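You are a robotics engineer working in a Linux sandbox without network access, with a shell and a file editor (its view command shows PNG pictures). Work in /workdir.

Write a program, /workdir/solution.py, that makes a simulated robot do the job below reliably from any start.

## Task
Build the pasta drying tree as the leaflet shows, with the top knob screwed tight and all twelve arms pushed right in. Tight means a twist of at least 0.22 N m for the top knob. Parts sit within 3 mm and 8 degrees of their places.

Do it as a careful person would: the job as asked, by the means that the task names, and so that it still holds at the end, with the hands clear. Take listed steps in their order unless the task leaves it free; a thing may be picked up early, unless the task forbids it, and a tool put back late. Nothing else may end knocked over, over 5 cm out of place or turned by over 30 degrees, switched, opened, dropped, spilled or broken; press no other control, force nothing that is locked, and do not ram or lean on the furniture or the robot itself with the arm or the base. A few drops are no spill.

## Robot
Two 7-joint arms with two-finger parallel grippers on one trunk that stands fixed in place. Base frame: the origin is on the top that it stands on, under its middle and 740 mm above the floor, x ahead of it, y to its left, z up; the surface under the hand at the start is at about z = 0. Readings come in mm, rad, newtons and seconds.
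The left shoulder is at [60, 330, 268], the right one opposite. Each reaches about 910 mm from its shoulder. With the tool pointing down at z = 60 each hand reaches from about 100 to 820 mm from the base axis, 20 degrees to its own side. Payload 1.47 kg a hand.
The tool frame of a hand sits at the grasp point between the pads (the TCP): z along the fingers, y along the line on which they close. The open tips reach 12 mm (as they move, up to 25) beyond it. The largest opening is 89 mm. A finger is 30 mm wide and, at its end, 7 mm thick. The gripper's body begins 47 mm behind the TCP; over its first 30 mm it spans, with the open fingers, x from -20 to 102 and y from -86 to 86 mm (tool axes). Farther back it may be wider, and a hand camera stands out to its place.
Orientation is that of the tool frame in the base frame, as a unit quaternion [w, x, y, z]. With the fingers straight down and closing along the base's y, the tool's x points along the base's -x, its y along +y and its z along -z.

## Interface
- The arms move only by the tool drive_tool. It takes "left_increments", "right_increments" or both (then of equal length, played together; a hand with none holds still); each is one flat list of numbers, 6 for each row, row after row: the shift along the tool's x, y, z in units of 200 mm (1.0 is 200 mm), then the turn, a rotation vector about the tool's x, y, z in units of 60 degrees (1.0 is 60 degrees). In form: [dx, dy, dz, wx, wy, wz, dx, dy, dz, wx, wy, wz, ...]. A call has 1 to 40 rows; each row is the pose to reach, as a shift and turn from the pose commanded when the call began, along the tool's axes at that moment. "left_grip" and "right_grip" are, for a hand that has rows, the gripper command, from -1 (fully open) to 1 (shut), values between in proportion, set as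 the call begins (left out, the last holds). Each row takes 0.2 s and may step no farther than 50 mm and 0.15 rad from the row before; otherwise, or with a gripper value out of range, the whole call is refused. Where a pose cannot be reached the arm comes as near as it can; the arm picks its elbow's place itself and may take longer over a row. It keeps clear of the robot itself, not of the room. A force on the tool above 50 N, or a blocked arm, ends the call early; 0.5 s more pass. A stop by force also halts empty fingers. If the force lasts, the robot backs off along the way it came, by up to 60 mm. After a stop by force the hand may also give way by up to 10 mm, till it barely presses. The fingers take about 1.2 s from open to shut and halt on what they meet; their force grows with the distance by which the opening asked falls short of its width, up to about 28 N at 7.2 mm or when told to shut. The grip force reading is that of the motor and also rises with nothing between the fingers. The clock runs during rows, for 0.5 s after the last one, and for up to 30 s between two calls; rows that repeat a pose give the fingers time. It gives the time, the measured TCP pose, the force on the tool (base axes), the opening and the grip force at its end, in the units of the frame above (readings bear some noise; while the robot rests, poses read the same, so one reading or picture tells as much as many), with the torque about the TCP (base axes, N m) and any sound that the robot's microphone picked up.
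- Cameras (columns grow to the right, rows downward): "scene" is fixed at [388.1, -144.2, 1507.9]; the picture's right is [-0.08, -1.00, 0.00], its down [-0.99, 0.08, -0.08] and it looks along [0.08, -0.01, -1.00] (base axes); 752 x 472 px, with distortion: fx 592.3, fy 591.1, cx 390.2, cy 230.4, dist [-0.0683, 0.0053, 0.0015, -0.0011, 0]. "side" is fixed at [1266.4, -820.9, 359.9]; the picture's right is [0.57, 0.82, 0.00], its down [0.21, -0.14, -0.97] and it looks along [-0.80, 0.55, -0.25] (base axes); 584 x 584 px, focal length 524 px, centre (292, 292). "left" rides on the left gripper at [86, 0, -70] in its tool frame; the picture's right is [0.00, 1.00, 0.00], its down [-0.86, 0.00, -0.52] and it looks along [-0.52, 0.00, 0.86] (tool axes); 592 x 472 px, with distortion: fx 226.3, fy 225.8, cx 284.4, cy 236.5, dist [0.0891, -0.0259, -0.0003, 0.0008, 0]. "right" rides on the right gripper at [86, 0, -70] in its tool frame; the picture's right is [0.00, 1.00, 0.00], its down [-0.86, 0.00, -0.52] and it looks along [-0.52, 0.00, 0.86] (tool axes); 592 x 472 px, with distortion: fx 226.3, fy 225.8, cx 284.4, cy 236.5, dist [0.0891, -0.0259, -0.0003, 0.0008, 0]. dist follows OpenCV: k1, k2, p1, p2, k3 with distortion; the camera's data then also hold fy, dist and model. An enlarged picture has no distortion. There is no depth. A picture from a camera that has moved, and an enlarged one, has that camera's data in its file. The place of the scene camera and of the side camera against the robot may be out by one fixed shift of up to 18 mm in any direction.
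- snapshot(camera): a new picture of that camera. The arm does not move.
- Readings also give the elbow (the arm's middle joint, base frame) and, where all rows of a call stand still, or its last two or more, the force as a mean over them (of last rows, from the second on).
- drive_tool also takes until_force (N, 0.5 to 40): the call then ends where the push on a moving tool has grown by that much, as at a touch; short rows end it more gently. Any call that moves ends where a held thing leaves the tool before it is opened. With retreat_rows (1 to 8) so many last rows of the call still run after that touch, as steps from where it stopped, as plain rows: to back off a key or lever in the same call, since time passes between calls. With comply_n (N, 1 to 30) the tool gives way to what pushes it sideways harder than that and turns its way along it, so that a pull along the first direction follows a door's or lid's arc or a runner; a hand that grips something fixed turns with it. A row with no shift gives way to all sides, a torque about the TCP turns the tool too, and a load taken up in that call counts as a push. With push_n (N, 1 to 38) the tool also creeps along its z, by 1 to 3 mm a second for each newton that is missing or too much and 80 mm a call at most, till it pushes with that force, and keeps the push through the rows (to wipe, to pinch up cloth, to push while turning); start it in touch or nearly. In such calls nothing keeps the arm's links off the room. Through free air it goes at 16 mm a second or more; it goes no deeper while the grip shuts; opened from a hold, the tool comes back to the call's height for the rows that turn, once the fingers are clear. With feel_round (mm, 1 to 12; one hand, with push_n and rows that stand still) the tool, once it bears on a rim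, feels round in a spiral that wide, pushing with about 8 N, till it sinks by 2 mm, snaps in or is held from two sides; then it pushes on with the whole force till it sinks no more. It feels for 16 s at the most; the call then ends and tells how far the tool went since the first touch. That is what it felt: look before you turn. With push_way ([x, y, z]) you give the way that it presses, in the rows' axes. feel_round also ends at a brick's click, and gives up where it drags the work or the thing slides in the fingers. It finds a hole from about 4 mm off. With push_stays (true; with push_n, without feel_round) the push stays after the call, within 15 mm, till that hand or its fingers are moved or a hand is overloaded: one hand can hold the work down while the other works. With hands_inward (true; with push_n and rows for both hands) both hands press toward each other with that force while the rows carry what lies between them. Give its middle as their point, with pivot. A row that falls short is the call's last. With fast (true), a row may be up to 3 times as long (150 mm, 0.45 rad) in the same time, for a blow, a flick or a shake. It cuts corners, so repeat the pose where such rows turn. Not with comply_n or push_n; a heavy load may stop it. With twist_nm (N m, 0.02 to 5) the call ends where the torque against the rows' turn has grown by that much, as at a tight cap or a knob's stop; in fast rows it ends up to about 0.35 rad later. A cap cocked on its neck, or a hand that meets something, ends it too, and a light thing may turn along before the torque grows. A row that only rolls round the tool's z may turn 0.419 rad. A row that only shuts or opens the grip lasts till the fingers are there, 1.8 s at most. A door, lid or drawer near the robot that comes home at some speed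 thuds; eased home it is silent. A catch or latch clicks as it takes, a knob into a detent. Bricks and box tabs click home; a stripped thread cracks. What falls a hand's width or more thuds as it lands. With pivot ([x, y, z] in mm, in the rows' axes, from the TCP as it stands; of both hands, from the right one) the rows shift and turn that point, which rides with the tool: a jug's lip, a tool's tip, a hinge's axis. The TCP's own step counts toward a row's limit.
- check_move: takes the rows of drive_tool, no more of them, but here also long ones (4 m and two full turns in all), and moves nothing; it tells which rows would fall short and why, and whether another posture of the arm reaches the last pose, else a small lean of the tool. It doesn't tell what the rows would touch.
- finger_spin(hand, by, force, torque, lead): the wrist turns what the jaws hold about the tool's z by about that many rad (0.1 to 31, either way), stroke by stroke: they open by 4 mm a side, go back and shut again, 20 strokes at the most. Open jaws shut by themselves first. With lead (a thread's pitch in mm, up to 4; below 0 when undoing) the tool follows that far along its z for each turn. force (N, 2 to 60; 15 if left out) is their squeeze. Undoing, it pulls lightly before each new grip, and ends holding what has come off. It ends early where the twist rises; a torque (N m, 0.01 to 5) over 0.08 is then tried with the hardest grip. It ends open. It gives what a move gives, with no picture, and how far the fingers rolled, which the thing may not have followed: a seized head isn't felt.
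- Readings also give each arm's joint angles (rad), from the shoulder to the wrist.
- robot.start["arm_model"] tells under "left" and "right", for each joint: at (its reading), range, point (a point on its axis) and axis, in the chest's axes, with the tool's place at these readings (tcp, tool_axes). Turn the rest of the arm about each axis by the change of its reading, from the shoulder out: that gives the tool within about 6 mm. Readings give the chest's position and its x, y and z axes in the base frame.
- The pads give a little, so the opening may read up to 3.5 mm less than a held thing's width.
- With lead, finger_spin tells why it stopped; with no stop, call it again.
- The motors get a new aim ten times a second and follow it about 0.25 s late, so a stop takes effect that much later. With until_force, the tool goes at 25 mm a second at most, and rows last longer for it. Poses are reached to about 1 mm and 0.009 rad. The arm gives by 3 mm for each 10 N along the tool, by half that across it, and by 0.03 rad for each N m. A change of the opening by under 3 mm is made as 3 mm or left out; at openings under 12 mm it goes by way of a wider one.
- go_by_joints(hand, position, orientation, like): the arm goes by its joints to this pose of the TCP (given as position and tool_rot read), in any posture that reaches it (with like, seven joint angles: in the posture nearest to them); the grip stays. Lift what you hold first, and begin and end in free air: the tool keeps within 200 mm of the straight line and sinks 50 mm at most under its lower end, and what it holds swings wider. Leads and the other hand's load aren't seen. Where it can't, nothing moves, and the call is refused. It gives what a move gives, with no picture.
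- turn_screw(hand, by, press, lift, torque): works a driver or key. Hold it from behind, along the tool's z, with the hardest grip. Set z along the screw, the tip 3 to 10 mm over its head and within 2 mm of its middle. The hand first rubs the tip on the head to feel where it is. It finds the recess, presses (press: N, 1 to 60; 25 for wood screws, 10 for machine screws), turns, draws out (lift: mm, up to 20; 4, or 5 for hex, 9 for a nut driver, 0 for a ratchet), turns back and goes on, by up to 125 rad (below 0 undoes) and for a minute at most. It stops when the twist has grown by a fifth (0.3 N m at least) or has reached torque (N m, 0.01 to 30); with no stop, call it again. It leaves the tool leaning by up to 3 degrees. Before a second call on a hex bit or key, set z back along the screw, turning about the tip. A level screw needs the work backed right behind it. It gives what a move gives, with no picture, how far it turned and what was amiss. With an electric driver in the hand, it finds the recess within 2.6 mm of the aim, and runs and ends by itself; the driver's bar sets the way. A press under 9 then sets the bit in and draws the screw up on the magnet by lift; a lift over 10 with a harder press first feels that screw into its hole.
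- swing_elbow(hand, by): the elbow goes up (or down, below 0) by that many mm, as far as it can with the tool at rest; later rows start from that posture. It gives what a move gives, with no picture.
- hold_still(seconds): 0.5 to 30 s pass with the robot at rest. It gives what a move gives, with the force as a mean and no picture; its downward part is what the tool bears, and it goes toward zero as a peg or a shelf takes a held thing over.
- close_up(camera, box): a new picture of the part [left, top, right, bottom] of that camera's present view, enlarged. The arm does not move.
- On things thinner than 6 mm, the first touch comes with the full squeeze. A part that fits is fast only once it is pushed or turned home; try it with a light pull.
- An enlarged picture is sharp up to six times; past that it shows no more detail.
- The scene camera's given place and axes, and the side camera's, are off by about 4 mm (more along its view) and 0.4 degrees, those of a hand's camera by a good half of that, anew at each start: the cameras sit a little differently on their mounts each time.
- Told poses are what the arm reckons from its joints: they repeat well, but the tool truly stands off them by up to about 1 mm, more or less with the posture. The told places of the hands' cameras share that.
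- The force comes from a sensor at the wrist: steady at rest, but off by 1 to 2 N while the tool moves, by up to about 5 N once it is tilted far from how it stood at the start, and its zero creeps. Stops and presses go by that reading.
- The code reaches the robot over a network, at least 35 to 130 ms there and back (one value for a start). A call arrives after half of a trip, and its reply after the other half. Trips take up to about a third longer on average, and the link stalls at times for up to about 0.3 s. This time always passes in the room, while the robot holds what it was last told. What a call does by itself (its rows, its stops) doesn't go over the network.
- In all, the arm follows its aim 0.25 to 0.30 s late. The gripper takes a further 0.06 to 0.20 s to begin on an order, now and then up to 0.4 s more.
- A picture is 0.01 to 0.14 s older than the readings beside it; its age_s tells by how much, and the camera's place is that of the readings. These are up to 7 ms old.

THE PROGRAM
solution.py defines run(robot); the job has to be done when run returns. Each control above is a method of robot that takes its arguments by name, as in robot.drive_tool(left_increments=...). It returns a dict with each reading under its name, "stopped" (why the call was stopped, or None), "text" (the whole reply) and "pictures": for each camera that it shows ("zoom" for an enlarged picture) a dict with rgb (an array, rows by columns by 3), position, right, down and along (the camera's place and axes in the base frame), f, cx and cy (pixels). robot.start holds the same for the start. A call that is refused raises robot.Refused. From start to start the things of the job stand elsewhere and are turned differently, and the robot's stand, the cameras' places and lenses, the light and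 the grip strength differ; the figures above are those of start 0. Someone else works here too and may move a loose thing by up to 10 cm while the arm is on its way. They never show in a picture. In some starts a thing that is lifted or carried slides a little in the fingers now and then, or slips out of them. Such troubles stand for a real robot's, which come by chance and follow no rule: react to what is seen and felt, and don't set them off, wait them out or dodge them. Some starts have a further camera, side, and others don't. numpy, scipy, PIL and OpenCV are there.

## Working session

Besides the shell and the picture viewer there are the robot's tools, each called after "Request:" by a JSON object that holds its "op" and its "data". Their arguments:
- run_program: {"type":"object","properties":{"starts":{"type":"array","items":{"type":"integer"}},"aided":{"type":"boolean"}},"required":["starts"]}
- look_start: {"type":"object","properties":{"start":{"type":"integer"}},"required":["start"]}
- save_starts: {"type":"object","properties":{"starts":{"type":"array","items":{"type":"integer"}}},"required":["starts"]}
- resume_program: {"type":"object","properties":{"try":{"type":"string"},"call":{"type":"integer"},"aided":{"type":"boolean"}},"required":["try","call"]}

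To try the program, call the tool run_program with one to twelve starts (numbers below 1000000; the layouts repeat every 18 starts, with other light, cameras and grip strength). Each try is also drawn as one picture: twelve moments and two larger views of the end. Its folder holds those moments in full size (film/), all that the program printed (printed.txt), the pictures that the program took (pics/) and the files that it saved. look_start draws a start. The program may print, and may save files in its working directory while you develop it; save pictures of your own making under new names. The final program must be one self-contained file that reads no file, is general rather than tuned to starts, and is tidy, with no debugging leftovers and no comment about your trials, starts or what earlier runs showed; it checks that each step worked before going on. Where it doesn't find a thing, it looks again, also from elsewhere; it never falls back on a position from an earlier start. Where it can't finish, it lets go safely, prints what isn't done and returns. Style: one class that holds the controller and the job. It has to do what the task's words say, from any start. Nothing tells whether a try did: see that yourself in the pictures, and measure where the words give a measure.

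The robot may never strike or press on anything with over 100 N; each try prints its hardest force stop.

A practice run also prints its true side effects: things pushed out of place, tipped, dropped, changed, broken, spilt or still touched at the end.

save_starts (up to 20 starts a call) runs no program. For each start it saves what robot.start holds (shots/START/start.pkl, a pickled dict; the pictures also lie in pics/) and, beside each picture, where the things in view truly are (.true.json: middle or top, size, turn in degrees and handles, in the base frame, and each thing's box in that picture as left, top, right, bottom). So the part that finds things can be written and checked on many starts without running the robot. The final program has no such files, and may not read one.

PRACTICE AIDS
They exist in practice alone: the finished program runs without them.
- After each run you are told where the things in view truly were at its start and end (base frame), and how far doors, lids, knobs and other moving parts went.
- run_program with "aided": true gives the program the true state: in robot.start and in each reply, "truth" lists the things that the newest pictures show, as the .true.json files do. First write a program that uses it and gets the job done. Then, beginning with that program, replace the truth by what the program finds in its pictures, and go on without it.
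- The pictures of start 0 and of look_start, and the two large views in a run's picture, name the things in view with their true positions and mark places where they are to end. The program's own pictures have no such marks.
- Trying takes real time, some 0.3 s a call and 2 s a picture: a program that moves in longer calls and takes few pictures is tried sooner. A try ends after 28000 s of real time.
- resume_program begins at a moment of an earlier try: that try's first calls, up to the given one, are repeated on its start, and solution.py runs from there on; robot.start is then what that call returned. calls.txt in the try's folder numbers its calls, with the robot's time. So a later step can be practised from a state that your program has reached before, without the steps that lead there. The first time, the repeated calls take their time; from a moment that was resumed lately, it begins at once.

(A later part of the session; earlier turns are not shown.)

```bash
cd /workdir; cat src/c_room.py src/d_robot.py
```

```text
def stereo(a, b):
    """The points that two pictures, taken side by side, show alike."""
    base = b['eye'][:3, 3] - a['eye'][:3, 3]
    x = unit(base)
    y = unit(np.cross(a['eye'][:3, 2], x))
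    focus, width, height, most = 240., 640, 500, 112
    u, v = np.meshgrid(np.arange(width + most, dtype=float), np.arange(height, dtype=float))
    rays = np.dstack([(u - most - width / 2) / focus, (v - height / 2) / focus, np.ones_like(u)]) @ [x, y, np.cross(x, y)]
    views = [sample(cv2.GaussianBlur(p['rgb'], (0, 0), .7), pixels(p, p['eye'][:3, 3] + 100 * rays)) for p in (a, b)]
    apart = cv2.StereoSGBM_create(0, most, 5, P1=600, P2=4000, disp12MaxDiff=1, uniquenessRatio=10, speckleWindowSize=150,
                                  speckleRange=1, mode=cv2.STEREO_SGBM_MODE_HH).compute(*views) / 16
    grey = [np.float32(view.mean(2)) for view in views]
    first, second = (cv2.Sobel(g, cv2.CV_32F, 1, 0) / 8 for g in (grey[0], sample(grey[1], np.dstack([u - apart, v]))))
    both, power, other = (cv2.blur(p, (7, 7)) for p in (first * second, first ** 2, second ** 2))
    sure = (apart > 12) & (both > .8 * np.sqrt(np.abs(power * other))) & (power > .3)
    points = a['eye'][:3, 3] + rays[sure] * (focus * np.linalg.norm(base) / apart[sure])[:, None]
    for picture in (a, b):
        wide = dict(picture, blockers=picture['blockers'] * [1, 1, 1, 1.3])
        points = points[in_sight(wide, points + 15 * unit(points - picture['eye'][:3, 3]))]
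    return points


def cells_under(points):
    """The index of the map's cells under some points."""
    index = np.rint((points[:, :2] - MAP_CORNER[:2]) / MAP_CELL).astype(int)
    return tuple(np.clip(index, 0, np.subtract(MAP_SHAPE[:2], 1)).T)


def cell_counts(points):
    """How many points lie over each cell of the map."""
    bounds = [MAP_CORNER[i] + MAP_CELL * (np.arange(MAP_SHAPE[i] + 1) - .5) for i in (0, 1)]
    return np.histogram2d(points[:, 0], points[:, 1], bounds)[0]


def hull(cells):
    """The convex hull of some cells of the map."""
    filled = np.zeros(cells.shape, np.uint8)
    if cells.any():
        cv2.fillConvexPoly(filled, cv2.convexHull(np.int32(np.argwhere(cells)[:, ::-1])), 1)
    return filled > 0


def level_cells(points, height, tolerance, least):
    """The cells that belong to wide surfaces at some height."""
    dense = ndimage.uniform_filter(cell_counts(points[np.abs(points[:, 2] - height) < tolerance]), 3) > least
    return large(ndimage.binary_opening(dense, iterations=1), 150)


def large(cells, least):
    groups = ndimage.label(ndimage.binary_dilation(cells, iterations=2))[0]
    return cells & (np.bincount(groups.ravel(), cells.ravel())[groups] >= least)


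def height_map(points, known):
    """The height of what stands taller than the loose parts. A wall may stand wherever no table or floor was seen."""
    tall = points[(points[:, 2] > 65) & (points[:, 2] < 700)]
    above, below = (ndimage.gaussian_filter(cell_counts(p), 1) for p in (tall, points[np.abs(points[:, 2] - 10) < 30]))
    heights = np.zeros(MAP_SHAPE[:2])
    for z in range(65, 700, 15):
        heights[ndimage.gaussian_filter(cell_counts(tall[tall[:, 2] > z]), 1) > 1.2] = z + 15
    heights = ndimage.grey_dilation(ndimage.grey_closing(heights * large((heights > 0) & (above > below), 30), 7), 3)
    seen = ndimage.binary_erosion(hull(level_cells(points, 0, 12, 2) | level_cells(points, FLOOR, 60, 1)), iterations=2,
                                  border_value=1)
    return np.where(hull(seen | known), heights, 2000)


class TreeBuilder:
    """Drives the robot and builds the tree. A step that fails raises RuntimeError and can be tried again."""

    def __init__(self, robot):
        self.robot = robot
        self.now = robot.start
        self.random = np.random.default_rng(0)
        self.lens, self.mount = {}, {}  # for each hand: a whole picture of its camera, and that camera's place
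        self.held = dict.fromkeys(HANDS)  # name and pose in the tool frame
        self.source = {}  # where each hand took its part
        self.zero = {}  # each hand's force reading in free air
        self.cloud = np.zeros((0, 3))  # points of the room
        self.known = np.zeros(MAP_SHAPE[:2], bool)  # cells that the robot has been over
        self.room = None  # the distance to the nearest furniture, for each cell and height
        self.table = np.zeros(MAP_SHAPE[:2], bool)
        self.bare = np.zeros(MAP_SHAPE[:2], bool)
        self.unseen = np.ones(MAP_SHAPE[:2])
        self.loose = []  # name, pose and certainty of the parts on the table
        self.slots = []  # empty places in the racks
        self.ready, self.setbacks = False, 0
        self.site = self.ease = None  # where the tree is to stand, and the costs of the facings there
        self.tree = None  # the foot's frame, once it stands where the tree is built
        self.fitted, self.tight = [], False
        self.arms = {}  # for each filled hole: is its arm right in

    # ----- readings and plain moves

    def call(self, name, **arguments):
        reply = getattr(self.robot, name)(**arguments)
        if 'left_position' in reply:
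            self.now = reply
        return reply

    def tool(self, hand):
        w, x, y, z = self.now[hand + '_tool_rot']
        return pose(self.now[hand + '_position'], Rotation.from_quat([x, y, z, w]).as_matrix())

    def joints(self, hand):
        return np.array(self.now[hand + '_joint angles'])

    def force(self, hand):
        return np.array(self.now[hand + '_force'])

    def opening(self, hand):
        return self.now[hand + '_opening']

    def drive(self, rows, width=None, **options):
        """Plays equally long lists of tool poses, one for each hand given; tells whether they ran to their end."""
        for first in range(0, len(next(iter(rows.values()))), 40):
            arguments = dict(options)
            for hand, poses in rows.items():
                steps = [offset(inv(self.tool(hand)) @ T) / np.repeat([200, 60 * DEG], 3) for T in poses[first:first + 40]]
                arguments[hand + '_increments'] = np.ravel(steps).tolist()
                if width is not None:
                    arguments[hand + '_grip'] = float(np.clip(1 - width / 44.6, -1, 1))
            reply = self.call('drive_tool', **arguments)
            if reply['stopped'] or 'out of reach' in reply['text']:
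                return False
        return True

    def move(self, goals, step=25., rest=1, **options):
        """Moves the tools straight to their goals, then rests for some rows."""
        ways = {hand: offset(inv(self.tool(hand)) @ T) for hand, T in goals.items()}
        n = 1 + int(max(max(np.linalg.norm(v[:3]) / step, np.linalg.norm(v[3:]) / .1) for v in ways.values()))
        return self.drive({hand: [self.tool(hand) @ nudge(v * min(i / n, 1)) for i in range(1, n + 1 + rest)]
                           for hand, v in ways.items()}, **options)

    def rise(self, hands, height, step=25., **options):
        return self.move({hand: shift(z=height) @ self.tool(hand) for hand in hands}, step, 0, **options)

    def grip(self, hands, width, rest=0):
        self.drive({hand: [self.tool(hand)] * (1 + rest) for hand in hands}, width)

    def lower(self, hand, goal, force, careful=(0, 12)):
        """Goes to goal till the tool meets something, slowest within the given distances from it; tells if it got there."""
        start, rows = self.tool(hand), []
        way = offset(inv(goal) @ start)
        whole = left = np.linalg.norm(way[:3])
        while left > 0:
            left = max(0, left - (2 if careful[0] <= left - 2 <= careful[1] else 5))
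            rows.append(goal @ nudge(way * left / whole))
        return self.drive({hand: rows + [goal]}, until_force=force)

    def tare(self, hands):
        self.grip(hands, None, 2)
        self.zero.update({hand: self.force(hand) for hand in hands})

    def press(self, frames, holds, force, floor=-np.inf):
        """Feeds parts into holes in short steps, giving way sideways, till they push with a force; below 0 it pulls.

        Each hand's frame has z out of its hole, and its hold is the part's pose in the tool frame. Two hands are
        kept in balance. It also ends where the sum of the parts' z sinks to floor. Returns these z and the pushes."""
        hands = list(frames)
        for step in range(40):
            errors = np.array([offset(inv(frames[hand]) @ self.tool(hand) @ holds[hand]) for hand in hands])
            felt = np.array([(self.force(hand) - self.zero[hand]) @ frames[hand][:3, :3] for hand in hands])
            heights, pushes = errors[:, 2], felt[:, 2]
            self.log('   ', force, errors[:, :3].ravel().round(1), np.degrees(errors[:, 3:]).ravel().round(1), felt.ravel().round(1))  #D
            if step == 0:
                first = heights
            if force > 0:
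                there = pushes.min() > force - 1 or heights.sum() < floor or np.abs(felt[:, :2]).max() > 12
            else:
                there = pushes.max() < force + 1 or (heights - first).max() > 16
            if there or (step and self.now['stopped']):
                break
            advance = np.clip(.55 * (np.clip(force, pushes.max() - 7, pushes.min() + 4) - pushes), -4, 2.2)
            if force > 0 and pushes.max() < 2:
                advance[heights < heights.max() - 8] = 0
                advance /= 5 if np.abs(errors[:, :2]).max() > 1.2 and step % 3 < 2 else 1
            slack = np.sign(felt[:, :2]) * np.maximum(np.abs(felt[:, :2]) - .6, 0) * (pushes < 8)[:, None]
            rows = {}
            for hand, error, aside, ahead in zip(hands, errors, .25 * slack, advance):
                goal = nudge(np.r_[.4 * error[:2] + aside, error[2] - ahead, .4 * error[3:]])
                rows[hand] = [frames[hand] @ goal @ inv(holds[hand])] * 2
                frames[hand] = frames[hand] @ shift(*aside)
            self.drive(rows)
        return heights, pushes

    # ----- keeping clear

    def balls(self, hand, Q, width=None, load=None):
        """Centres and radii of balls that cover the arm, its fingers and what they carry."""
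        half = (self.opening(hand) if width is None else width) / 2
        fingers = [(7, 0, side * y, z, r) for side in (1, -1)
                   for y, z, r in ((half + 3, 6, 16), (half + 16, -22, 20), (half / 2 + 36, -48, 20))]
        table = np.vstack([ARM_BALLS * [1, 1, MIRROR[hand][0], 1, 1], fingers])
        load = load or self.held[hand]
        if load:
            name, hold = load
            shell = cover(name)
            table = np.vstack([table, np.c_[np.full(len(shell), 7), put(hold, shell[:, :3]), shell[:, 3]]])
        P, R = link_frames(hand, Q)
        link = table[:, 0].astype(int)
        return P[:, link] + np.einsum('nkij,kj->nki', R[:, link], table[:, 1:4]), table[:, 4]

    def as_capsules(self, hand, q, **hand_state):
        centres, radii = self.balls(hand, q, **hand_state)
        return np.c_[centres[0], centres[0], radii]

    def clearance(self, hand, Q, things, other, floor=45., working=False, **hand_state):
        """The least gap of each posture to the room, the things, the other arm and the arm's own root.

        At work the fingers and their load may come close to the table and the things."""
        centres, radii = self.balls(hand, Q, **hand_state)
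        body = len(ARM_BALLS)
        near = slice(4, body if working else None)
        gaps = [capsule_gaps(centres[:, 4:], np.vstack([MAST, other])) - radii[4:] - 15,
                capsule_gaps(centres[:, near], things) - radii[near] if len(things) else np.full((len(centres), 1), 999.),
                centres[:, near, 2][:, 5:] - radii[near][5:] - floor,
                (np.linalg.norm(centres[:, 17:, None] - centres[:, None, :9], axis=3) - radii[17:, None]
                 - radii[:9]).min(2) - 10]
        if self.room is not None:
            cells = ((centres[:, 5:] - MAP_CORNER) / MAP_CELL).reshape(-1, 3).T
            gaps.append(ndimage.map_coordinates(self.room, cells, order=1, mode='nearest').reshape(len(centres), -1)
                        - radii[5:])
        return np.min([gap.min(1) for gap in gaps], 0)

    def postures(self, hand, poses, things=None, other=None, floors=None, samples=90, **hand_state):
        """Rates the ways to pass through some tool poses: the first in free air, the others at work.

        Returns the costs and, for each way, its posture at every pose; the cheapest way comes first."""
        things = self.standing() if things is None else things
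        other = self.as_capsules(OTHER[hand], self.joints(OTHER[hand]))[:4] if other is None else other
        Q = solve_joints(hand, poses[0], samples)
        Q = Q[(link_frames(hand, Q)[0][:, 3, 2] > 300) & (joint_room(Q).min(1) > .12)]
        ways, cost = Q[:, None], np.zeros(len(Q))
        for i, T in enumerate(poses):
            if not len(ways):
                break
            Q, there = follow(hand, ways[:, -1], T)
            gap = self.clearance(hand, Q, things, other, floors[i] if floors else 30 * (i == 0), i > 0, **hand_state)
            elbow = link_frames(hand, Q)[0][:, 3, 2]
            strain = (25 * (np.maximum(0, .55 - joint_room(Q)) ** 2).sum(1) + 12 * np.maximum(0, 1.1 - Q[:, 3]) ** 2
                      + (np.maximum(0, 40 - gap) / 18) ** 2 + (560 - elbow) / 90 + np.abs(Q - ways[:, -1]).max(1) ** 2)
            ok = there & (gap > 6) & (joint_room(Q).min(1) > .12) & (Q[:, 3] > .65)
            ways, cost = np.concatenate([ways, Q[:, None]], 1)[ok], np.maximum(cost, strain)[ok]
        order = np.argsort(cost)
        return cost[order], ways[order, 1:]

    def route(self, hand, goal, floor):
        """A list of postures from the present one to goal, with straight free legs between them, or None."""
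        start, things = self.joints(hand), self.standing()
        other = self.as_capsules(OTHER[hand], self.joints(OTHER[hand]))
        ends = self.clearance(hand, [start, goal], things, other, floor)

        def free(a, b):
            Q = np.linspace(a, b, int(np.abs(b - a).max() / .025) + 2)
            # The margin shrinks toward the two ends, down to what they have themselves.
            margin = np.minimum(ends[0] - 1 + 60 * np.abs(Q - start).max(1), ends[1] - 1 + 60 * np.abs(Q - goal).max(1))
            return (self.clearance(hand, Q, things, other, floor) > np.minimum(margin, 28)).all()

        def escapes(q):
            T = tool_pose(hand, q)
            for back, rise in ((0, 130), (70, 0), (60, 100), (140, 40), (0, 260)):
                Q, there = follow(hand, q[None], shift(z=rise) @ T @ shift(z=-back))
                if there[0] and joint_room(Q).min() > .05 and free(q, Q[0]):
                    yield Q[0], 0

        if free(start, goal):
            return [start, goal]
        trees = [[(start, None), *escapes(start)], [(goal, None), *escapes(goal)]]
        links = [(i, j) for i in range(len(trees[0])) for j in range(len(trees[1]))]
        link = next((pair for pair in links if free(trees[0][pair[0]][0], trees[1][pair[1]][0])), None)
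        for attempt in range(1500):
            if link:
                break
            side = attempt % 2
            spread = .5 + min(attempt / 200, 1.5)
            target = np.clip(start + (goal - start) * self.random.random() + self.random.normal(0, spread, 7),
                             LOWEST + .1, HIGHEST - .1)
            i = int(np.argmin([np.linalg.norm(q - target) for q, _ in trees[side]]))
            q = trees[side][i][0]
            new = q + (target - q) * min(1, .7 / np.linalg.norm(target - q))
            if link_frames(hand, new)[0][0, 3, 2] < 300 or not free(q, new):
                continue
            trees[side].append((new, i))
            j = int(np.argmin([np.linalg.norm(q - new) for q, _ in trees[1 - side]]))
            if free(new, trees[1 - side][j][0]):
                link = (j, len(trees[1]) - 1) if side else (len(trees[0]) - 1, j)
        if not link:
            return None
        halves = []
        for tree, i in zip(trees, link):
            halves.append([])
            while i is not None:
                q, i = tree[i]
                halves[-1].append(q)
        path, short = halves[0][::-1] + halves[1], [start]
        while len(path) > 1:
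            path = path[next(i for i in range(len(path) - 1, 0, -1) if i == 1 or free(path[0], path[i])):]
            short.append(path[0])
        return short

    def swing(self, hand, q):
        """Takes the arm by its joints to a posture close by; tells whether it got there."""
        T, came = tool_pose(hand, q), self.joints(hand)
        x, y, z, w = Rotation.from_matrix(T[:3, :3]).as_quat().tolist()
        try:
            reply = self.call('go_by_joints', hand=hand, position=T[:3, 3].tolist(), orientation=[w, x, y, z], like=q.tolist())
        except self.robot.Refused:
            return False
        if reply['stopped']:
            self.move({hand: tool_pose(hand, .3 * came + .7 * self.joints(hand))})
            raise RuntimeError(f'the {hand} arm met something')
        return np.abs(self.joints(hand) - q).max() < .35

    def travel(self, hand, goal, floor=45.):
        """Takes the arm to the posture goal through free air; tells whether it got there."""
        for stride in (1., .5, .25):
            path = self.route(hand, goal, floor)
            if path is None:
                return False
            if all(self.swing(hand, q) for a, b in zip(path, path[1:])
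                   for q in np.linspace(a, b, int(np.abs(b - a).max() / stride) + 2)[1:]):
                return True
        return False

    def distinct(self, hand, cost, ways, most, inertia=.12):
        """Some clearly different ways that are cheap and near to the arm's posture, with their costs."""
        if not len(cost):
            return cost, ways
        cost, chosen = cost + inertia * ((ways[:, 0] - self.joints(hand)) ** 2).sum(1), []
        for i in np.argsort(cost):
            if len(chosen) < most and all(np.abs(ways[i, 0] - ways[j, 0]).max() > .2 + 1.5 / most for j in chosen):
                chosen.append(i)
        return cost[chosen], ways[chosen]

    def make_way(self, hand, zone, margin=45):
        """Takes an arm out of a zone of capsules, unless it is clear of it."""
        def gaps(Q):
            centres, radii = self.balls(hand, Q)
            return (capsule_gaps(centres[:, 7:], zone) - radii[7:]).min(1)

        if gaps(self.joints(hand))[0] > margin:
            return
        other = self.as_capsules(OTHER[hand], self.joints(OTHER[hand]))
        outward = np.sign(SHOULDER[hand][1])
        options = [self.postures(hand, [downward(SHOULDER[hand] + radius * heading(outward * way * DEG) + rise * UP, side * DEG)],
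                                 other=other, samples=30)
                   for radius, rise in ((260, 260), (400, 220)) for way in (-10, 20, 50, 80) for side in (0, 120, 240)]
        cost, ways = (np.concatenate(part) for part in zip(*options))
        if len(cost):
            cost = cost + (np.maximum(0, margin + 80 - gaps(ways[:, 0])) / 40) ** 2
            any(self.travel(hand, way[0]) for way in self.distinct(hand, cost, ways, 3)[1])

    def enter(self, hand, way, view=()):
        """Takes the arm to the first posture of a way, with the other arm clear of that way and of a view."""
        zone = np.vstack([self.as_capsules(hand, q) for q in way] + list(view))
        self.make_way(OTHER[hand], zone, 30)
        if self.travel(hand, way[0]):
            return True
        passage = [self.as_capsules(hand, q) for q in np.linspace(self.joints(hand), way[0], 6)]
        self.make_way(OTHER[hand], np.vstack([zone] + passage), 120)
        return self.travel(hand, way[0])

    def reach(self, hand, poses, view=(), **options):
        """Takes the tool to the first of the poses, in a posture from which it can pass through the others."""
        if not any(self.enter(hand, way, view) for way in self.distinct(hand, *self.postures(hand, poses, **options), 3)[1]):
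            raise RuntimeError(f'the {hand} hand found no way')

    def effort(self, hand, poses, **options):
        """The cost of the best way through some poses, from where the arm is."""
        return min(self.distinct(hand, *self.postures(hand, poses, samples=45, **options), 1)[0], default=np.inf)

    def standing(self):
        """Capsules for as much of the tree as is built."""
        if self.tree is None:
            return np.zeros((0, 7))
        return np.array([capsule(name, self.tree @ SEATS[name]) for name in self.fitted]
                        + [capsule('arm', self.tree @ hole_frame(hole) @ shift(z=HOME + 3)) for hole in self.arms]
                        ).reshape(-1, 7)
```

```bash
cd /workdir; cat src/e_see.py src/h_main.py src/z_dev.py
```

```text
    # ----- seeing

    def picture(self, hand, points=None):
        """A picture by a hand's camera: a whole one, or one enlarged around some points."""
        if points is None:
            picture = self.lens[hand] = self.call('snapshot', camera=hand)['pictures'][hand]
        else:
            at = pixels(dict(self.lens[hand], eye=self.tool(hand) @ self.mount[hand]), points)
            size = np.array(self.lens[hand]['rgb'].shape[1::-1])
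            half = np.clip(np.ptp(at, axis=0) / 2 + 14, 42, size / 2)
            centre = np.clip((at.max(0) + at.min(0)) / 2, half, size - half)
            box = np.rint(np.r_[centre - half, centre + half]).tolist()
            picture = self.call('close_up', camera=hand, box=box)['pictures']['zoom']
        half, tip = self.opening(hand) / 2, fingertip(self.opening(hand))
        fingers = np.array([(x, side * y, z, r) for side in (1, -1) for x, y, z, r in
                            [(x, half + 7, tip - back, 8.5) for x in (-7, 7) for back in range(4, 46, 6)]
                            + [(0, half + 18, tip - 52, 20), (0, half / 2 + 46, -48, 22)]])
        fingers[:, :3] = put(self.tool(hand), fingers[:, :3])
        arms = [self.as_capsules(h, self.joints(h))[:21 if h == hand else None, 3:] for h in HANDS]
        return dict(picture, eye=self.tool(hand) @ self.mount.get(hand, CAMERA), blockers=np.vstack([fingers, beads(MAST), *arms]),
                    log=np.log(cv2.GaussianBlur(np.float32(picture['rgb']), (0, 0), .7) + 25))

    def calibrate(self, hand):
        """Finds the camera's place on the hand from where it shows the open fingers."""
        pictures = [dict(self.picture(hand), eye=CAMERA, blockers=np.zeros((0, 4)))]
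        x, share = fit(lambda x: [(FINGERS, shift(*x), picture) for picture in pictures], [2.5] * 3)
        self.log('calibrate', hand, x, share)  #D
        self.mount[hand] = shift(*-x) @ CAMERA
        if share.mean() < .7:
            self.rise([hand], 40)
            raise RuntimeError(f'the {hand} camera does not show the fingers clearly')

    def chart(self, hand, end):
        """Takes two pictures, here and at the pose end, and adds what they show to the map of the room."""
        first = self.picture(hand)
        self.move({hand: end})
        if np.linalg.norm(self.tool(hand)[:3, 3] - end[:3, 3]) < 30:
            points = stereo(first, self.picture(hand))[::2]
            if self.tree is not None:
                points = points[np.linalg.norm((points - self.tree[:3, 3])[:, :2], axis=1) > 210]
            self.cloud = np.vstack([self.cloud, points])
        for h in HANDS:
            for x, y, _, radius in np.vstack([self.as_capsules(h, self.joints(h))[:, 3:], np.r_[SHOULDER[h], 130]]):
                self.known |= np.hypot(MAP[..., 0] - x, MAP[..., 1] - y) < radius + 30
        heights = height_map(self.cloud, self.known)
        self.room = MAP_CELL * ndimage.distance_transform_edt(heights[..., None] <= np.arange(MAP_SHAPE[2]) * MAP_CELL)
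        self.table = hull(level_cells(self.cloud, 0, 12, 1)) & (heights == 0)

    def glance(self, target):
        """Looks down on a place from high up, and notes the parts and the bare table there."""
        options = []
        for hand in (hand for hand in HANDS if not self.held[hand]):
            inward = unit((SHOULDER[hand] + (350, 0, 0) - target) * (1, 1, 0))
            for aside, height in ((0, 600), (130, 560), (260, 520)):
                eye = target + aside * inward + height * UP
                for side in self.random.random() + np.arange(8) * 45 * DEG:
                    T = turn(*np.cross(-UP, unit(target - eye))) @ downward((0, 0, 0), side, 13 * DEG)
                    T = shift(*(eye - put(T, CAMERA[:3, 3]))) @ T
                    poses = [T @ shift(y=-90), T]
                    options.append((self.effort(hand, poses, floors=[330] * 2) + aside / 110, hand, poses))
        self.unseen[np.linalg.norm(MAP - target, axis=2) < 130] *= .4
        cost, hand, poses = min(options, key=lambda option: option[0], default=(np.inf, None, None))
        self.log('glance', target, hand, cost)  #D
        if cost == np.inf:
            return
        eye = put(poses[1], CAMERA[:3, 3])
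        cone = [np.r_[target, target + (eye - target) * part, radius] for part, radius in ((.3, 200), (.9, 60))]
        self.reach(hand, poses, cone, floors=[330] * 2)
        if self.opening(hand) < 85:
            self.grip([hand], 90)
        self.chart(hand, poses[1])
        corners = [(x, y, 100) for x in (-72, 72) for y in (-95, 8)]
        picture = self.picture(hand, put(self.tool(hand) @ self.mount[hand], corners))
        picture['blockers'] = np.vstack([picture['blockers'], beads(self.standing())])
        names = [name for name in LOOKS if name not in self.fitted and (name != 'foot' or self.tree is None)]
        found = find_parts(picture, names, target, 420)
        self.log('  found', [(name, round(share, 2)) for name, _, share in found])  #D
        for name, T, share in found:
            self.note(name, T, share - .5 * (1 - unit(picture['eye'][:3, 3] - middle(name, T))[2]))
        seen = in_sight(picture, MAP) & (unit(MAP - picture['eye'][:3, 3])[..., 2] < -.75)
        self.unseen *= 1 - .9 * ndimage.uniform_filter(np.float32(ndimage.binary_erosion(seen, iterations=4)), 9)
        if (seen & self.table).sum() > 100:
            tints = tint(picture, MAP)
            self.bare |= seen & (np.abs(tints - np.median(tints[seen & self.table], 0)) < (.4, .15, .15)).all(2)

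    def note(self, name, T, certainty):
        """Keeps a part in mind, unless a surer sighting contradicts it."""
        def clashes(other, S, _):
            if other == name != 'arm':
                return True
            core = np.linspace(*put(T, np.outer([.25, .75], UP) * length(name)), 9)
            return np.median(capsule_gaps(core * (1, 1, 0), capsule(other, S)[None] * (1, 1, 0, 1, 1, 0, 1))) < 9

        rivals = [part for part in self.loose if clashes(*part)]
        if all(part[2] <= certainty for part in rivals):
            self.forget(*rivals)
            self.loose.append((name, T, certainty))

    def forget(self, *parts):
        self.loose = [part for part in self.loose if not any(part is gone for gone in parts)]

    def suspect(self, place, radius):
        """Makes the next search begin around a place."""
        self.unseen = np.maximum(self.unseen, .2 + 6 * (np.linalg.norm((MAP - place)[..., :2], axis=2) < radius))

    def search(self, wanted, looks, sure=0.):
        """Looks over the table till as many of each part are known as wanted; tells whether they are."""
        within = np.min([np.linalg.norm((MAP - SHOULDER[hand])[..., :2], axis=2) for hand in HANDS], 0)
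        for look in range(looks + 1):
            if all(sum(part[0] == name and part[2] > sure for part in self.loose) >= n for name, n in wanted.items()):
                return True
            if look < looks:
                need = ndimage.gaussian_filter(self.unseen * self.table * (within < 800) * (within > 80), 11)
                self.glance(MAP[np.unravel_index(np.argmax(need), need.shape)])
        return False

    def find(self, name):
        if not self.search({name: 1}, 9):
            raise RuntimeError(f'the {name} is nowhere to be seen')
        return next(part for part in self.loose if part[0] == name)

    def measure(self, hand, part):
        """Looks closely at a loose part under the hand and returns what is now known of it."""
        def fitted(guess, sigma):
            x, share = fit(lambda x: [(SHAPES[name], lying(name, guess, x), picture)], sigma)
            return share[0], lying(name, guess, x)

        name, T, _ = part
        around = [rim(bulk(name)[2] + 8, False, 8)[0] + z * UP for z in (-8, length(name) + 8)]
        picture = self.picture(hand, put(T, np.vstack(around)))
        if name in RODS:
            resting = [level(middle(name, T) * (1, 1, 0) + z * UP, T[:3, 2] * (1, 1, 0)) @ shift(z=-length(name) / 2)
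                       for z in LOOKS[name][2]]
            fits = [fitted(guess, [6, 6, .04]) for guess in resting]
            leaning = max((fitted(guess, [4, 4, .03, 5, .05]) for _, guess in fits), key=lambda f: f[0])
            fits += [leaning] * int(leaning[0] > max(f[0] for f in fits) + .08)
        else:
            fits = [fitted(T, [6, 6, .06 if name == 'foot' else .3])]
        share, T = max(fits, key=lambda f: f[0])
        self.log('measure', name, middle(name, T), np.degrees([bearing(T[:3, 2 * (name in RODS)]), T[2, 2] * (name in RODS)]), [round(f[0], 2) for f in fits], name in RODS and (round(leaning[0], 2), middle(name, leaning[1])[2].round(1), np.degrees(leaning[1][2, 2]).round(1)), looks_like(picture, name, T, name in RODS))  #D
        self.draw(picture, [(SHAPES[name], T)])  #D
        self.forget(part)
        if share < .6 or not looks_like(picture, name, T, name in RODS):
            self.suspect(middle(name, part[1]), 130)
            raise RuntimeError(f'the {name} is not where it was')
        self.note(name, T, 2.)
        return self.loose[-1]

    def still_holds(self, hand):
        """Makes sure that the fingers still hold their part."""
        name = self.held[hand][0]
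        if abs(self.opening(hand) - GRIPS[name][0]) > 4:
            self.held[hand] = None
            self.suspect(self.tool(hand)[:3, 3], 200)
            raise RuntimeError(f'the {name} is not in the {hand} hand as it should be')

    def check_hold(self, hand, also=np.zeros((0, 3))):
        """Measures how the part sits in the fingers, from a picture that also shows some points. Returns the picture."""
        def moved(x):
            return nudge(np.r_[x[:5], 0]) @ hold @ turn(z=x[5])

        self.still_holds(hand)
        name, hold = self.held[hand]
        near = np.vstack([rim(bulk(name)[2] + 3, False, 8)[0] + z * UP for z in (-3, min(length(name), 40))])
        picture, tool = self.picture(hand, np.vstack([put(self.tool(hand) @ hold, near), also])), self.tool(hand)
        (small, fair), (large, best) = (
            fit(lambda x: [(SHAPES[name], tool @ moved(x), picture)], sigma, search)
            for sigma, search in (([.5, .3, .5, .004, .003, .06], False), ([3, .4, 3, .005, .06, .1], True)))
        x = large if best[0] > fair[0] + .06 else small
        self.log('  hold', hand, name, small[:3], np.degrees(small[3:]), fair, large[:3], np.degrees(large[3:]), best)  #D
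        self.draw(picture, [(SHAPES[name], tool @ moved(x))])  #D
        self.held[hand] = name, moved(x)
        return picture

    def locate(self, hand, picture, shapes, frame, sigma):
        """Corrects a frame by a picture of the shapes that stand in it; sigma is for its shift and its turn."""
        load = [(SHAPES[self.held[hand][0]], self.tool(hand) @ self.held[hand][1], picture)] if self.held[hand] else []

        def scene(x):
            return [(shape, frame @ nudge(x) @ T, picture) for shape, T in shapes] + load

        x, share = fit(scene, sigma)
        self.log('  locate', hand, x[:3], np.degrees(x[3:]), share)  #D
        self.draw(picture, [entry[:2] for entry in scene(x)])  #D
        if share[0] < .45:
            raise RuntimeError('the tree does not look as it should')
        return frame @ shift(*x[:3]) @ turn(z=x[5])

    def stack(self, above, holes=()):
        """The shape of the trunk as far as it is built, from some height up."""
        solids = [(max(low + SEATS[name][2, 3], above), high + SEATS[name][2, 3], *rest) for name in self.fitted if name != 'wand'
                  for low, high, *rest in SHAPES[name]['solids'] if high + SEATS[name][2, 3] > above]
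        return dict(solids=solids, holes=[ARM_HOLES[hole] for hole in holes])

    # ----- the whole job

    def prepare(self):
        """Raises the hands, measures their cameras, maps the room and looks for the parts."""
        if self.room is None:
            goals = {}
            for hand in HANDS:
                out = (self.tool(hand)[:3, 3] - SHOULDER[hand]) * (1, 1, 0)
                goals[hand] = pose(SHOULDER[hand] * (1, 1, 0) + unit(out) * min(np.linalg.norm(out), 560)
                                   + (430 + 30 * self.setbacks) * UP, self.tool(hand)[:3, :3])
            self.move(goals, 35, width=90)
            for hand in HANDS:
                self.calibrate(hand)
            for hand in HANDS:
                self.chart(hand, min((self.tool(hand) @ shift(y=y) for y in (90, -90)),
                                     key=lambda T: np.linalg.norm(T[:3, 3] - SHOULDER[hand])))
        self.search({name: 12 if name == 'arm' else 1 for name in LOOKS}, 7, .6)
        self.log('loose', sorted((name, middle(name, T).round().tolist(), round(c, 2)) for name, T, c in self.loose))  #D
        self.ready = True

    def steps_left(self):
        """What remains to be done, in the leaflet's order: words and action for each step."""
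        steps = [('look for the parts', self.prepare)] * (not self.ready)
        steps += [('stand the foot', self.place_foot)] * (self.tree is None)
        steps += [(f'fit the {name}', partial(self.mount_part, name)) for name in SEATS if name not in self.fitted]
        steps += [('screw the knob tight', self.screw_knob)] * (not self.tight)
        loose = sum(not self.arms.get(hole) for hole in range(12))
        return steps + [(f'push in {loose} arms', self.fit_pair)] * bool(loose)

    def build(self):
        """Works through the steps. One that fails is tried again, several times."""
        while self.steps_left() and self.setbacks < 7:
            words, step = self.steps_left()[0]
            self.checkpoint(words)  #D
            try:
                step()
                self.setbacks = 0
            except (RuntimeError, self.robot.Refused) as trouble:
                print(f'Could not {words}: {trouble}')
                self.setbacks += 1
        self.finish()
        if self.steps_left():
            print('Not done:', '; '.join(words for words, _ in self.steps_left()))
        else:
            print('The tree is built.')

    def finish(self):
        """Puts down what the hands still hold and takes them clear."""
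        for hand in HANDS:
            for _ in range(3):
                try:
                    if self.held[hand] and self.held[hand][0] in self.fitted + ['foot']:
                        self.let_go(hand)
                    elif self.held[hand]:
                        self.set_down(hand, self.handy_places(hand, self.held[hand][0]))
                    if self.tree is not None:
                        self.make_way(hand, np.array([np.r_[self.tree[:3, 3], put(self.tree, 200 * UP), 170]]))
                    break
                except (RuntimeError, self.robot.Refused) as trouble:
                    print(f'Could not clear the {hand} hand: {trouble}')


def run(robot):
    TreeBuilder(robot).build()


import pickle, time, os, sys, builtins
LOG = open('log.txt', 'w')


def print(*a, **k):
    builtins.print(*a, **dict(k, file=LOG, flush=True))
    if 'file' not in k:
        builtins.print(*a)


np.set_printoptions(legacy='1.25')
np.set_printoptions(precision=2, suppress=True, linewidth=250)


class Dev(TreeBuilder):
    n = 0

    def call(self, name, **a):
        r = TreeBuilder.call(self, name, **a)
        self.n += 1
        self.truth = r.get('truth')
        extra = [l for l in r['text'].split('\n') if l and not l.startswith(('left_', 'right_', 'chest', 't:', 'left joints', 'right joints'))]
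        if name not in ('snapshot', 'close_up') and (r['stopped'] or extra):
            self.log('  !', name, ' | '.join(e.split('; the commanded')[0] for e in extra)[:200])
        return r

    def log(self, *a):
        print(self.n, round(self.now['t']), *[round(float(v), 2) if isinstance(v, (float, np.floating)) else v for v in a], flush=True, file=LOG)

    def picture(self, hand, points=None):
        p = TreeBuilder.picture(self, hand, points)
        p['n'] = self.n
        if points is not None:
            pickle.dump(dict({k: v for k, v in p.items() if k != 'log'}, truth=self.truth, hand=hand, tool=self.tool(hand), held=self.held[hand],
                             tree=self.tree, fitted=list(self.fitted), arms=dict(self.arms), by=sys._getframe(1).f_code.co_name), open(f'pic{self.n:04d}.pkl', 'wb'))
        return p

    def draw(self, picture, entries):
        im = picture['rgb'][..., ::-1].copy()
        for shape, T in entries:
            pts = outline(shape, put(inv(T), picture['eye'][:3, 3]))[0]
            for u in pixels(picture, put(T, pts)):
                cv2.circle(im, (int(round(u[0] * 8)), int(round(u[1] * 8))), 6, (0, 255, 0), -1, cv2.LINE_AA, 3)
        pickle.dump(entries, open(f'ent{self.n:04d}.pkl', 'wb'))
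        self.drawn = getattr(self, 'drawn', 0) + 1
        cv2.imwrite(f'fit{self.n:04d}_{self.drawn % 10}.jpg', im)

    def checkpoint(self, words):
        self.log('==', words, f'cpu {time.process_time():.0f} real {time.time() - self.t0:.0f}')
        D = {k: v for k, v in self.__dict__.items() if k not in ('robot', 'now', 't0')}
        if D['room'] is not None:
            D['room'] = np.float16(D['room'])
        D['cloud'] = np.float32(D['cloud'])
        D['lens'] = {h: dict(p) for h, p in D['lens'].items()}
        D['now'] = {k: v for k, v in self.now.items() if k != 'pictures'}
        pickle.dump(D, open(f'ck{self.n:04d}.pkl', 'wb'))
        if STOP and STOP in words:
            raise StopIteration


def run(robot):
    b = Dev(robot)
    b.t0 = time.time()
    if RESUME:
        D = pickle.load(open(RESUME, 'rb'))
        D.pop('now')
        b.__dict__.update(D)
        if b.room is not None:
            b.room = np.float64(b.room)
    try:
        script(b) if 'script' in globals() else b.build()
    except StopIteration:
        pass
    b.log('end', f'cpu {time.process_time():.0f} real {time.time() - b.t0:.0f}')
```

```bash
cd /workdir; cat src/f_job.py
```

```text
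    # ----- taking and putting down

    def grips(self, name, T, awkward=False):
        """Poses of the tool in a loose part's frame; awkward ones serve only to bring the part to a better place."""
        if name not in RODS:
            return [downward(UP * GRIPS[name][2], side * 30 * DEG, lean * DEG)
                    for lean in ((0, -25, 25, -45) if awkward else (0,)) for side in range(12)
                    if name != 'foot' or side % 6 in (0, 1, 5)]
        if name == 'arm':
            grip = rod_grip(75, 24.5 - min(middle(name, T)[2] + 1, 9), 0) if awkward else ARM_GRIP
            return [grip, END_FOR_END @ grip]
        along, above = (120, 8) if name == 'post' else (95, 16)
        return [rod_grip(along, max(above, 27 - middle(name, T)[2]), lean * DEG) for lean in (40, 30, 50)]

    def rate_grips(self, hand, part, grips):
        """Lists cost and grip for the ways in which a hand can take a part, best first."""
        name, T, _ = part
        width, rated = GRIPS[name][1], []
        others = np.array([capsule(*other[:2]) for other in self.loose if other is not part] + [np.r_[[-1e4] * 6, 0]])
        tips = [(x, side * (width / 2 + 5), fingertip(width) - 5) for x in (-9, 0, 9) for side in (1, -1)]
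        for i, grip in enumerate(grips):
            at = put(T @ grip, tips)
            cost = (max(0, 13 - capsule_gaps(at, others).min()) / 3) ** 2 + 3 * (i > 0) * (name in ('post', 'wand'))
            if name not in RODS:
                cost += 4 * (1 + (T @ grip)[2, 2]) + 2 * (1 - self.bare[cells_under(at)].mean())
            cost += self.effort(hand, [shift(z=70) @ T @ grip, T @ grip], width=width)
            rated += [(cost, grip)] * int(cost < np.inf)
        return sorted(rated, key=lambda option: option[0])

    def hover(self, hand, part, grip):
        """Brings the open hand over a part and measures that part."""
        name, T, _ = part
        above = shift(z=70) @ T @ grip
        view = [np.r_[middle(name, T), put(above, CAMERA[:3, 3]), 70]]
        if self.opening(hand) > GRIPS[name][1] + 20:
            self.grip([hand], GRIPS[name][1])
        self.reach(hand, [above, T @ grip], view, width=GRIPS[name][1])
        self.move({hand: above}, width=GRIPS[name][1], rest=2)
        return self.measure(hand, part)

    def take(self, hand, part, grips):
        """Takes the part under the hand, with the one of the grips that is nearest to the hand's pose."""
        name, T, _ = part
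        goal = min((T @ grip for grip in grips), key=lambda G: np.linalg.norm(offset(inv(self.tool(hand)) @ G)[3:]))
        if name not in RODS:
            goal = pose(goal[:3, 3], self.tool(hand)[:3, :3])
        self.move({hand: shift(z=42) @ goal})
        if not self.lower(hand, goal, 5):
            self.rise([hand], 1.5)
        short = self.tool(hand)[2, 3] - goal[2, 3]
        if short < 6:
            self.grip([hand], 0, 2)
        self.log('take', hand, name, offset(inv(goal) @ self.tool(hand))[:3], self.opening(hand))  #D
        self.forget(part)
        if short >= 6 or abs(self.opening(hand) - GRIPS[name][0]) > 3.5:
            self.grip([hand], GRIPS[name][1])
            self.rise([hand], 80)
            self.suspect(middle(name, T), 130)
            raise RuntimeError(f'the {hand} hand did not get hold of the {name}')
        hold, self.source[hand] = inv(self.tool(hand)) @ T, T
        centre = (0, 0, np.clip((inv(T) @ goal)[2, 3], 0, length(name)))
        self.held[hand] = name, shift(y=-put(hold, centre)[1]) @ hold
        if name not in RODS:
            self.bare[np.linalg.norm(MAP - T[:3, 3], axis=2) < bulk(name)[2] + 20] = True
        if name != 'foot':
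            self.rise([hand], 12, 6)
            self.rise([hand], 70)
            self.still_holds(hand)

    def let_go(self, hand, back=0., up=75.):
        """Opens the fingers and takes them clear: back along themselves, then up."""
        self.grip([hand], GRIPS[self.held[hand][0]][1], 1)
        self.held[hand] = None
        if back:
            self.move({hand: self.tool(hand) @ shift(z=-back)}, 15, 0)
        self.rise([hand], up, 15)

    def set_down(self, hand, places):
        """Puts the held part at the handiest of some places, else back where it was; returns the place."""
        name, hold = self.held[hand]
        place = min([self.source[hand]] * (not places) + places, key=lambda T: self.effort(hand, [shift(z=80) @ T @ inv(hold), T @ inv(hold)]))
        self.reach(hand, [shift(z=80) @ place @ inv(hold), place @ inv(hold)])
        self.check_hold(hand)
        goal = place @ inv(self.held[hand][1])
        self.move({hand: shift(z=30) @ goal})
        self.lower(hand, shift(z=-1.5) @ goal, 3)
        self.let_go(hand)
        self.note(name, place, 2.)
        return place

    def free_places(self, radius, ignore=()):
        """The places where a disc could stand on the bare table, if some parts were gone."""
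        bare = self.bare.copy()
        for part in self.loose:
            gaps = capsule_gaps(MAP, capsule(*part[:2])[None] * (1, 1, 0, 1, 1, 0, 1))
            if any(part is gone for gone in ignore):
                bare |= gaps < 20
        for part in self.loose:
            if not any(part is gone for gone in ignore):
                bare &= capsule_gaps(MAP, capsule(*part[:2])[None] * (1, 1, 0, 1, 1, 0, 1)) > 4
        bare = ndimage.median_filter(bare, 3) & ndimage.binary_erosion(self.table, iterations=2)
        if self.tree is not None:
            bare &= np.linalg.norm(MAP - self.tree[:3, 3] * (1, 1, 0), axis=2) > 110
        return ndimage.distance_transform_edt(bare) * MAP_CELL > radius

    def handy_places(self, hand, name, avoid=None):
        """Some poses on the bare table for a part, well within a hand's reach."""
        free = self.free_places(38 if name in RODS else 52)
        if avoid is not None:
            free &= np.linalg.norm(MAP - avoid, axis=2) > 140
        spots, places = MAP[free], []
        cost = np.abs(np.linalg.norm((spots - SHOULDER[hand])[:, :2], axis=1) - 420) + np.maximum(0, 250 - spots[:, 0])
        for at in spots[np.argsort(cost + 80 * self.random.random(len(cost)))]:
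            for angle in np.arange(6) * 60 * DEG + self.random.random():
                T = (level(at + bulk(name)[2] * UP, heading(angle)) @ shift(z=-length(name) / 2) if name in RODS
                     else shift(*at) @ turn(z=angle))
                places += [T] * bool(free[cells_under(put(T, np.linspace(0, length(name), 9)[:, None] * UP))].all())
            if len(places) >= 18:
                break
        return places

    def holder(self, name):
        return next((hand for hand in HANDS if self.held[hand] and self.held[hand][0] == name), None)

    def fetch(self, name, awkward=False, then=lambda hand: 0):
        """Takes a part with the hand that suits it and what follows; returns that hand, or None if neither can."""
        if self.holder(name):
            return self.holder(name)
        part = self.find(name)
        options = [(cost + then(hand), hand, grip) for hand in HANDS if not self.held[hand]
                   for cost, grip in self.rate_grips(hand, part, self.grips(*part[:2], awkward))[:1]]
        cost, hand, grip = min(options, key=lambda option: option[0], default=(np.inf, None, None))
        self.log('fetch', name, [(h, round(c, 1)) for c, h, _ in options])  #D
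        if cost == np.inf:
            return None
        part = self.hover(hand, part, grip)
        self.take(hand, part, self.grips(*part[:2], awkward))
        return hand

    def move_aside(self, name, avoid=None):
        hand = self.fetch(name, True)
        if not hand:
            raise RuntimeError(f'the {name} is out of reach')
        self.set_down(hand, self.handy_places(hand, name, avoid))

    # ----- the foot and the trunk

    def choose_site(self, foot):
        """A place for the tree at which the hands can face each other over a wide enough angle."""
        here = foot[1][:3, 3] * (1, 1, 0)
        movable = [part for part in self.loose if part[0] not in RODS]
        places = np.vstack([here, MAP[::2, ::2][self.free_places(98, movable)[::2, ::2]]])
        reach = np.array([np.linalg.norm((places - SHOULDER[hand])[:, :2], axis=1) for hand in HANDS])
        toil = np.linalg.norm(places - here, axis=1) / 400 + 2.5 * (places != here).any(1) + sum(
            np.linalg.norm(places - T[:3, 3], axis=1) < 105 + bulk(name)[2] for name, T, _ in movable if name != 'foot') * (places != here).any(1)
        guess = toil + (np.maximum(0, 330 - reach.min(0)) + np.maximum(0, reach.max(0) - 720) + np.maximum(0, 280 - places[:, 0])) / 40
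        rated = []
        for i in np.argsort(guess):
            if len(rated) < 8 and all(np.linalg.norm(places[i] - place) > 35 for _, place in rated):
                ease = self.facing_costs(places[i])
                rated.append((ndimage.maximum_filter1d(ndimage.median_filter(ease, 3), 6, mode='constant', cval=np.inf).min() + toil[i], places[i]))
                self.log('site', places[i], rated[-1][0], toil[i], ease.round(1))  #D
                if rated[0][0] < 4:
                    break
        return min(rated, key=lambda option: option[0])[1]

    def place_foot(self):
        if not self.holder('foot'):
            foot = self.find('foot')
            self.site = self.choose_site(foot)
            if np.linalg.norm(self.site[:2] - foot[1][:2, 3]) < 5:
                self.forget(foot)
                self.tree = foot[1]
                return
            for name, T, _ in self.loose:
                if name not in RODS + ('foot',) and np.linalg.norm(self.site - T[:3, 3]) < 105 + bulk(name)[2]:
                    self.move_aside(name, self.site)
        hand = self.fetch('foot', True)
        if not hand:
            raise RuntimeError('the foot is out of reach')
        start = self.tool(hand) @ self.held[hand][1]
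        here = start[:3, 3] * (1, 1, 0)
        posts = np.array([(0, 0, 0, 0, 0, 0, 55)] + [np.r_[np.tile(SHOULDER[h] * (1, 1, 0), 2), 64] for h in HANDS])
        ways = [np.vstack([np.linspace(here, via, 12), np.linspace(via, self.site, 12)])
                for via in [(here + self.site) / 2] + [here + 150 * heading(k * 15 * DEG) for k in range(24)]]
        way = max(ways, key=lambda way: min(capsule_gaps(way[3:], posts).min(), 110) - np.linalg.norm(way[12] - self.site) / 100)
        height = 8 if self.free_places(80)[cells_under(way)].all() else 40
        self.make_way(OTHER[hand], np.array([np.r_[place, place + 400 * UP, 130] for place in way[::4]]))
        self.rise([hand], height, 5)
        for place in (way[12], self.site):
            self.still_holds(hand)
            self.move({hand: shift(*(place - (self.tool(hand) @ self.held[hand][1])[:3, 3]) * (1, 1, 0)) @ self.tool(hand)}, 15)
        self.still_holds(hand)
        self.lower(hand, shift(z=-height - 3) @ self.tool(hand), 14)
        T = self.tool(hand) @ self.held[hand][1]
        self.let_go(hand)
        self.tree = self.measure(hand, ('foot', shift(*T[:2, 3]) @ turn(z=bearing(T[:3, 0])), 1))[1]
        self.forget(self.loose[-1])

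    def seatings(self, name, hold):
        """For each turn in which a part fits: that turn, and the tool's poses on the way there."""
        entry = 44 if name in RODS else 294
        heights = np.array([entry + (60 if name in RODS else 65), entry + 30, SEATS[name][2, 3] + 6 * (name == 'cherry')])
        count = 6 if name in ('post', 'cherry', 'walnut') else 12
        for spin in np.arange(count) * 2 * np.pi / count:
            poses = [self.tree @ shift(SEATS[name][0, 3], 0, z) @ turn(z=spin) @ inv(hold) for z in heights]
            yield spin, poses + [poses[-1] @ shift(z=-55)] * (name in RODS)

    def seating_effort(self, hand, name, hold, poses):
        """The cost of fitting a part by some poses; the wand's fingers have to pass the post."""
        cost = self.effort(hand, poses, load=(name, hold), things=self.standing()[int(name not in RODS):])
        if name == 'wand':
            cost += 6 * max(0, .3 + poses[-1][:3, 2] @ self.tree[:3, 0])
        return cost

    def mount_part(self, name):
        """Puts one of the trunk's parts in its place. The knob stays in the fingers."""
        def then(hand):
            hold = inv(self.grips(name, shift(z=22))[0])
            return min(self.seating_effort(hand, name, hold, poses) for _, poses in self.seatings(name, hold))

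        hand = self.fetch(name, then=then)
        if not hand:
            self.move_aside(name)
            hand = self.fetch(name, then=then)
        if not hand:
            raise RuntimeError(f'the {name} is out of reach')
        hold = self.held[hand][1]
        spin, poses = min(self.seatings(name, hold), key=lambda option: self.seating_effort(hand, name, hold, option[1]))
        entry = shift(SEATS[name][0, 3], 0, 44 if name in RODS else 294)
        self.reach(hand, poses, [np.r_[put(self.tree @ entry, (0, 0, 0)), put(poses[0], CAMERA[:3, 3]), 50]],
                   things=self.standing()[int(name not in RODS):])
        if not any(self.slide_in(hand, name, entry, spin, aside) for aside in (0, 0, 1.5, -1.5)):
            self.rise([hand], 60, 15)
            raise RuntimeError(f'the {name} does not go in')
        if name == 'post':
            self.drop_post(hand)
        elif name != 'knob':
            self.let_go(hand, *((55, 40) if name in RODS else (0, 365 - self.tool(hand)[2, 3])))
        self.fitted.append(name)

    def slide_in(self, hand, name, entry, spin, aside):
        """Aims the held part at its place, or a little beyond as the camera sees it, and lowers it till it is in."""
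        def tool_at(height):
            return frame @ shift(z=height) @ turn(z=spin) @ inv(self.held[hand][1])

        frame = self.tree @ entry
        self.move({hand: tool_at(14 if name in RODS else 65)}, 15)
        if name == 'post':
            shapes, shown, sigma = [(SHAPES['foot'], inv(entry))], (26, -26, 4), [6, 6, .5, 1e-4, 1e-4, .08]
        elif name == 'wand':
            shapes, shown, sigma = [(CUP, shift(z=-26))], (20, -26, 4), [4, 4, .5, 1e-4, 1e-4, 1e-4]
        else:
            shapes, shown, sigma = [(self.stack(185), inv(entry))], (30, -75, 4), [4, 4, .5, .01, .01, .05]
        points = put(frame, np.vstack([rim(shown[0], False, 8)[0] + z * UP for z in shown[1:]]))
        picture = self.check_hold(hand, points)
        frame = self.locate(hand, picture, shapes, frame, sigma)
        if name != 'wand':
            self.tree = frame @ inv(entry)
            self.tree[2, 3] = 0
        frame = shift(*aside * unit((frame - picture['eye'])[:3, 3] * (1, 1, 0))) @ frame
        self.move({hand: tool_at(10)}, 15, 0)
        self.move({hand: tool_at(4)}, 4)
        self.tare([hand])
        seat = SEATS[name][2, 3] - entry[2, 3] + {'cherry': 6, 'knob': 7.5}.get(name, 0)
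        hold, frames = self.held[hand][1], {hand: frame @ turn(z=spin)}
        for _ in range(4):
            careful = (0, 100) if name in RODS + ('knob',) else (-seat - 16, 100)
            self.lower(hand, frames[hand] @ shift(z=seat - 2 * (name != 'cherry')) @ inv(hold), 5, careful)
            height = (inv(frame) @ self.tool(hand) @ hold)[2, 3]
            self.log('seat', name, height, height - seat, self.force(hand))  #D
            if height < (-7 if name == 'post' else seat + 2.5):
                return True
            if not self.wriggle(frames, {hand: hold}, height - 2.5):
                break
        self.press(frames, {hand: hold}, 0)
        return False

    def wriggle(self, frames, holds, floor):
        """Turns a part that is stuck to and fro under a light push; tells whether it sank to floor."""
        hand, = frames
        twists = [side * (base + step) for base in range(0, 6 + 12 * min(self.setbacks, 2), 6)
                  for side in (1, -1) for step in (3, 6)]
        for change in np.diff([0] + twists) * DEG:
            if self.press(frames, holds, 6, floor)[0][0] < floor:
                return True
            turned = frames[hand] @ turn(z=change)
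            self.move({hand: turned @ inv(frames[hand]) @ self.tool(hand)})
            frames[hand] = turned
        return self.press(frames, holds, 6, floor)[0][0] < floor

    def drop_post(self, hand):
        """Lets the post, which a firm grip would jam, slide home by its weight, and makes sure that it did."""
        gripping = self.tool(hand)
        self.grip([hand], 34, 2)
        self.let_go(hand, 55, 40)
        picture = self.picture(hand, put(self.tree, [(x, y, z) for x in (-20, 20) for y in (-20, 20) for z in (35, 250)]))
        x, share = fit(lambda x: [(SHAPES['post'], self.tree @ SEATS['post'] @ nudge(x), picture)], [2, 2, 8, .015, .015, .05])
        self.log('post stands', x[:3], np.degrees(x[3:]), share)  #D
        self.draw(picture, [(SHAPES['post'], self.tree @ SEATS['post'] @ nudge(x))])  #D
        if share[0] < .4:
            self.suspect(self.tree[:3, 3], 250)
            raise RuntimeError('the post does not stand')
        if x[2] > 4:
            self.move({hand: gripping @ shift(z=-40)})
            self.move({hand: gripping}, 10)
            self.grip([hand], 0, 1)
            self.held[hand] = 'post', inv(self.tool(hand)) @ self.tree @ SEATS['post'] @ nudge(x)
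            self.rise([hand], 60, 8)
            raise RuntimeError('the post is stuck')

    def twist(self, hand):
        """The torque that holds the tool back from turning clockwise."""
        return -np.array(self.now[hand + '_torque']) @ self.tool(hand)[:3, 2]

    def screw_knob(self):
        """Turns the knob down in strokes till it is tight."""
        hand = self.holder('knob')

        def roll(angle, step, lead=0., rest=0, **options):
            start, n = self.tool(hand), int(abs(angle) / step) + 1
            rows = [start @ shift(z=lead * angle * i / n / (2 * np.pi)) @ turn(z=angle * i / n) for i in range(1, n + 1)]
            return self.drive({hand: rows + rows[-1:] * rest}, **options)

        for stroke in range(24):
            if stroke:
                self.grip([hand], 48)
                roll(-2.2 - self.joints(hand)[6], .4)
                self.grip([hand], 0, 1)
                if abs(self.opening(hand) - GRIPS['knob'][0]) > 4:
                    self.fitted.remove('knob')
                self.still_holds(hand)
            zero = self.twist(hand)
            free = roll(max(2.2 - self.joints(hand)[6], .5), .25, 1.25, twist_nm=.12)
            self.log('stroke', stroke, self.tool(hand)[:3, 3], self.joints(hand), self.force(hand), round(self.twist(hand) - zero, 3), self.opening(hand), self.now['stopped'])  #D
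            if not free:
                for _ in range(12):
                    roll(.02, .03, rest=2)
                    self.log('   ', round(self.twist(hand) - zero, 3), self.joints(hand)[6], self.tool(hand)[2, 3])  #D
                    if self.twist(hand) - zero > .32:
                        self.tight = True
                        self.let_go(hand, up=60)
                        return
        raise RuntimeError('the knob does not get tight')
```

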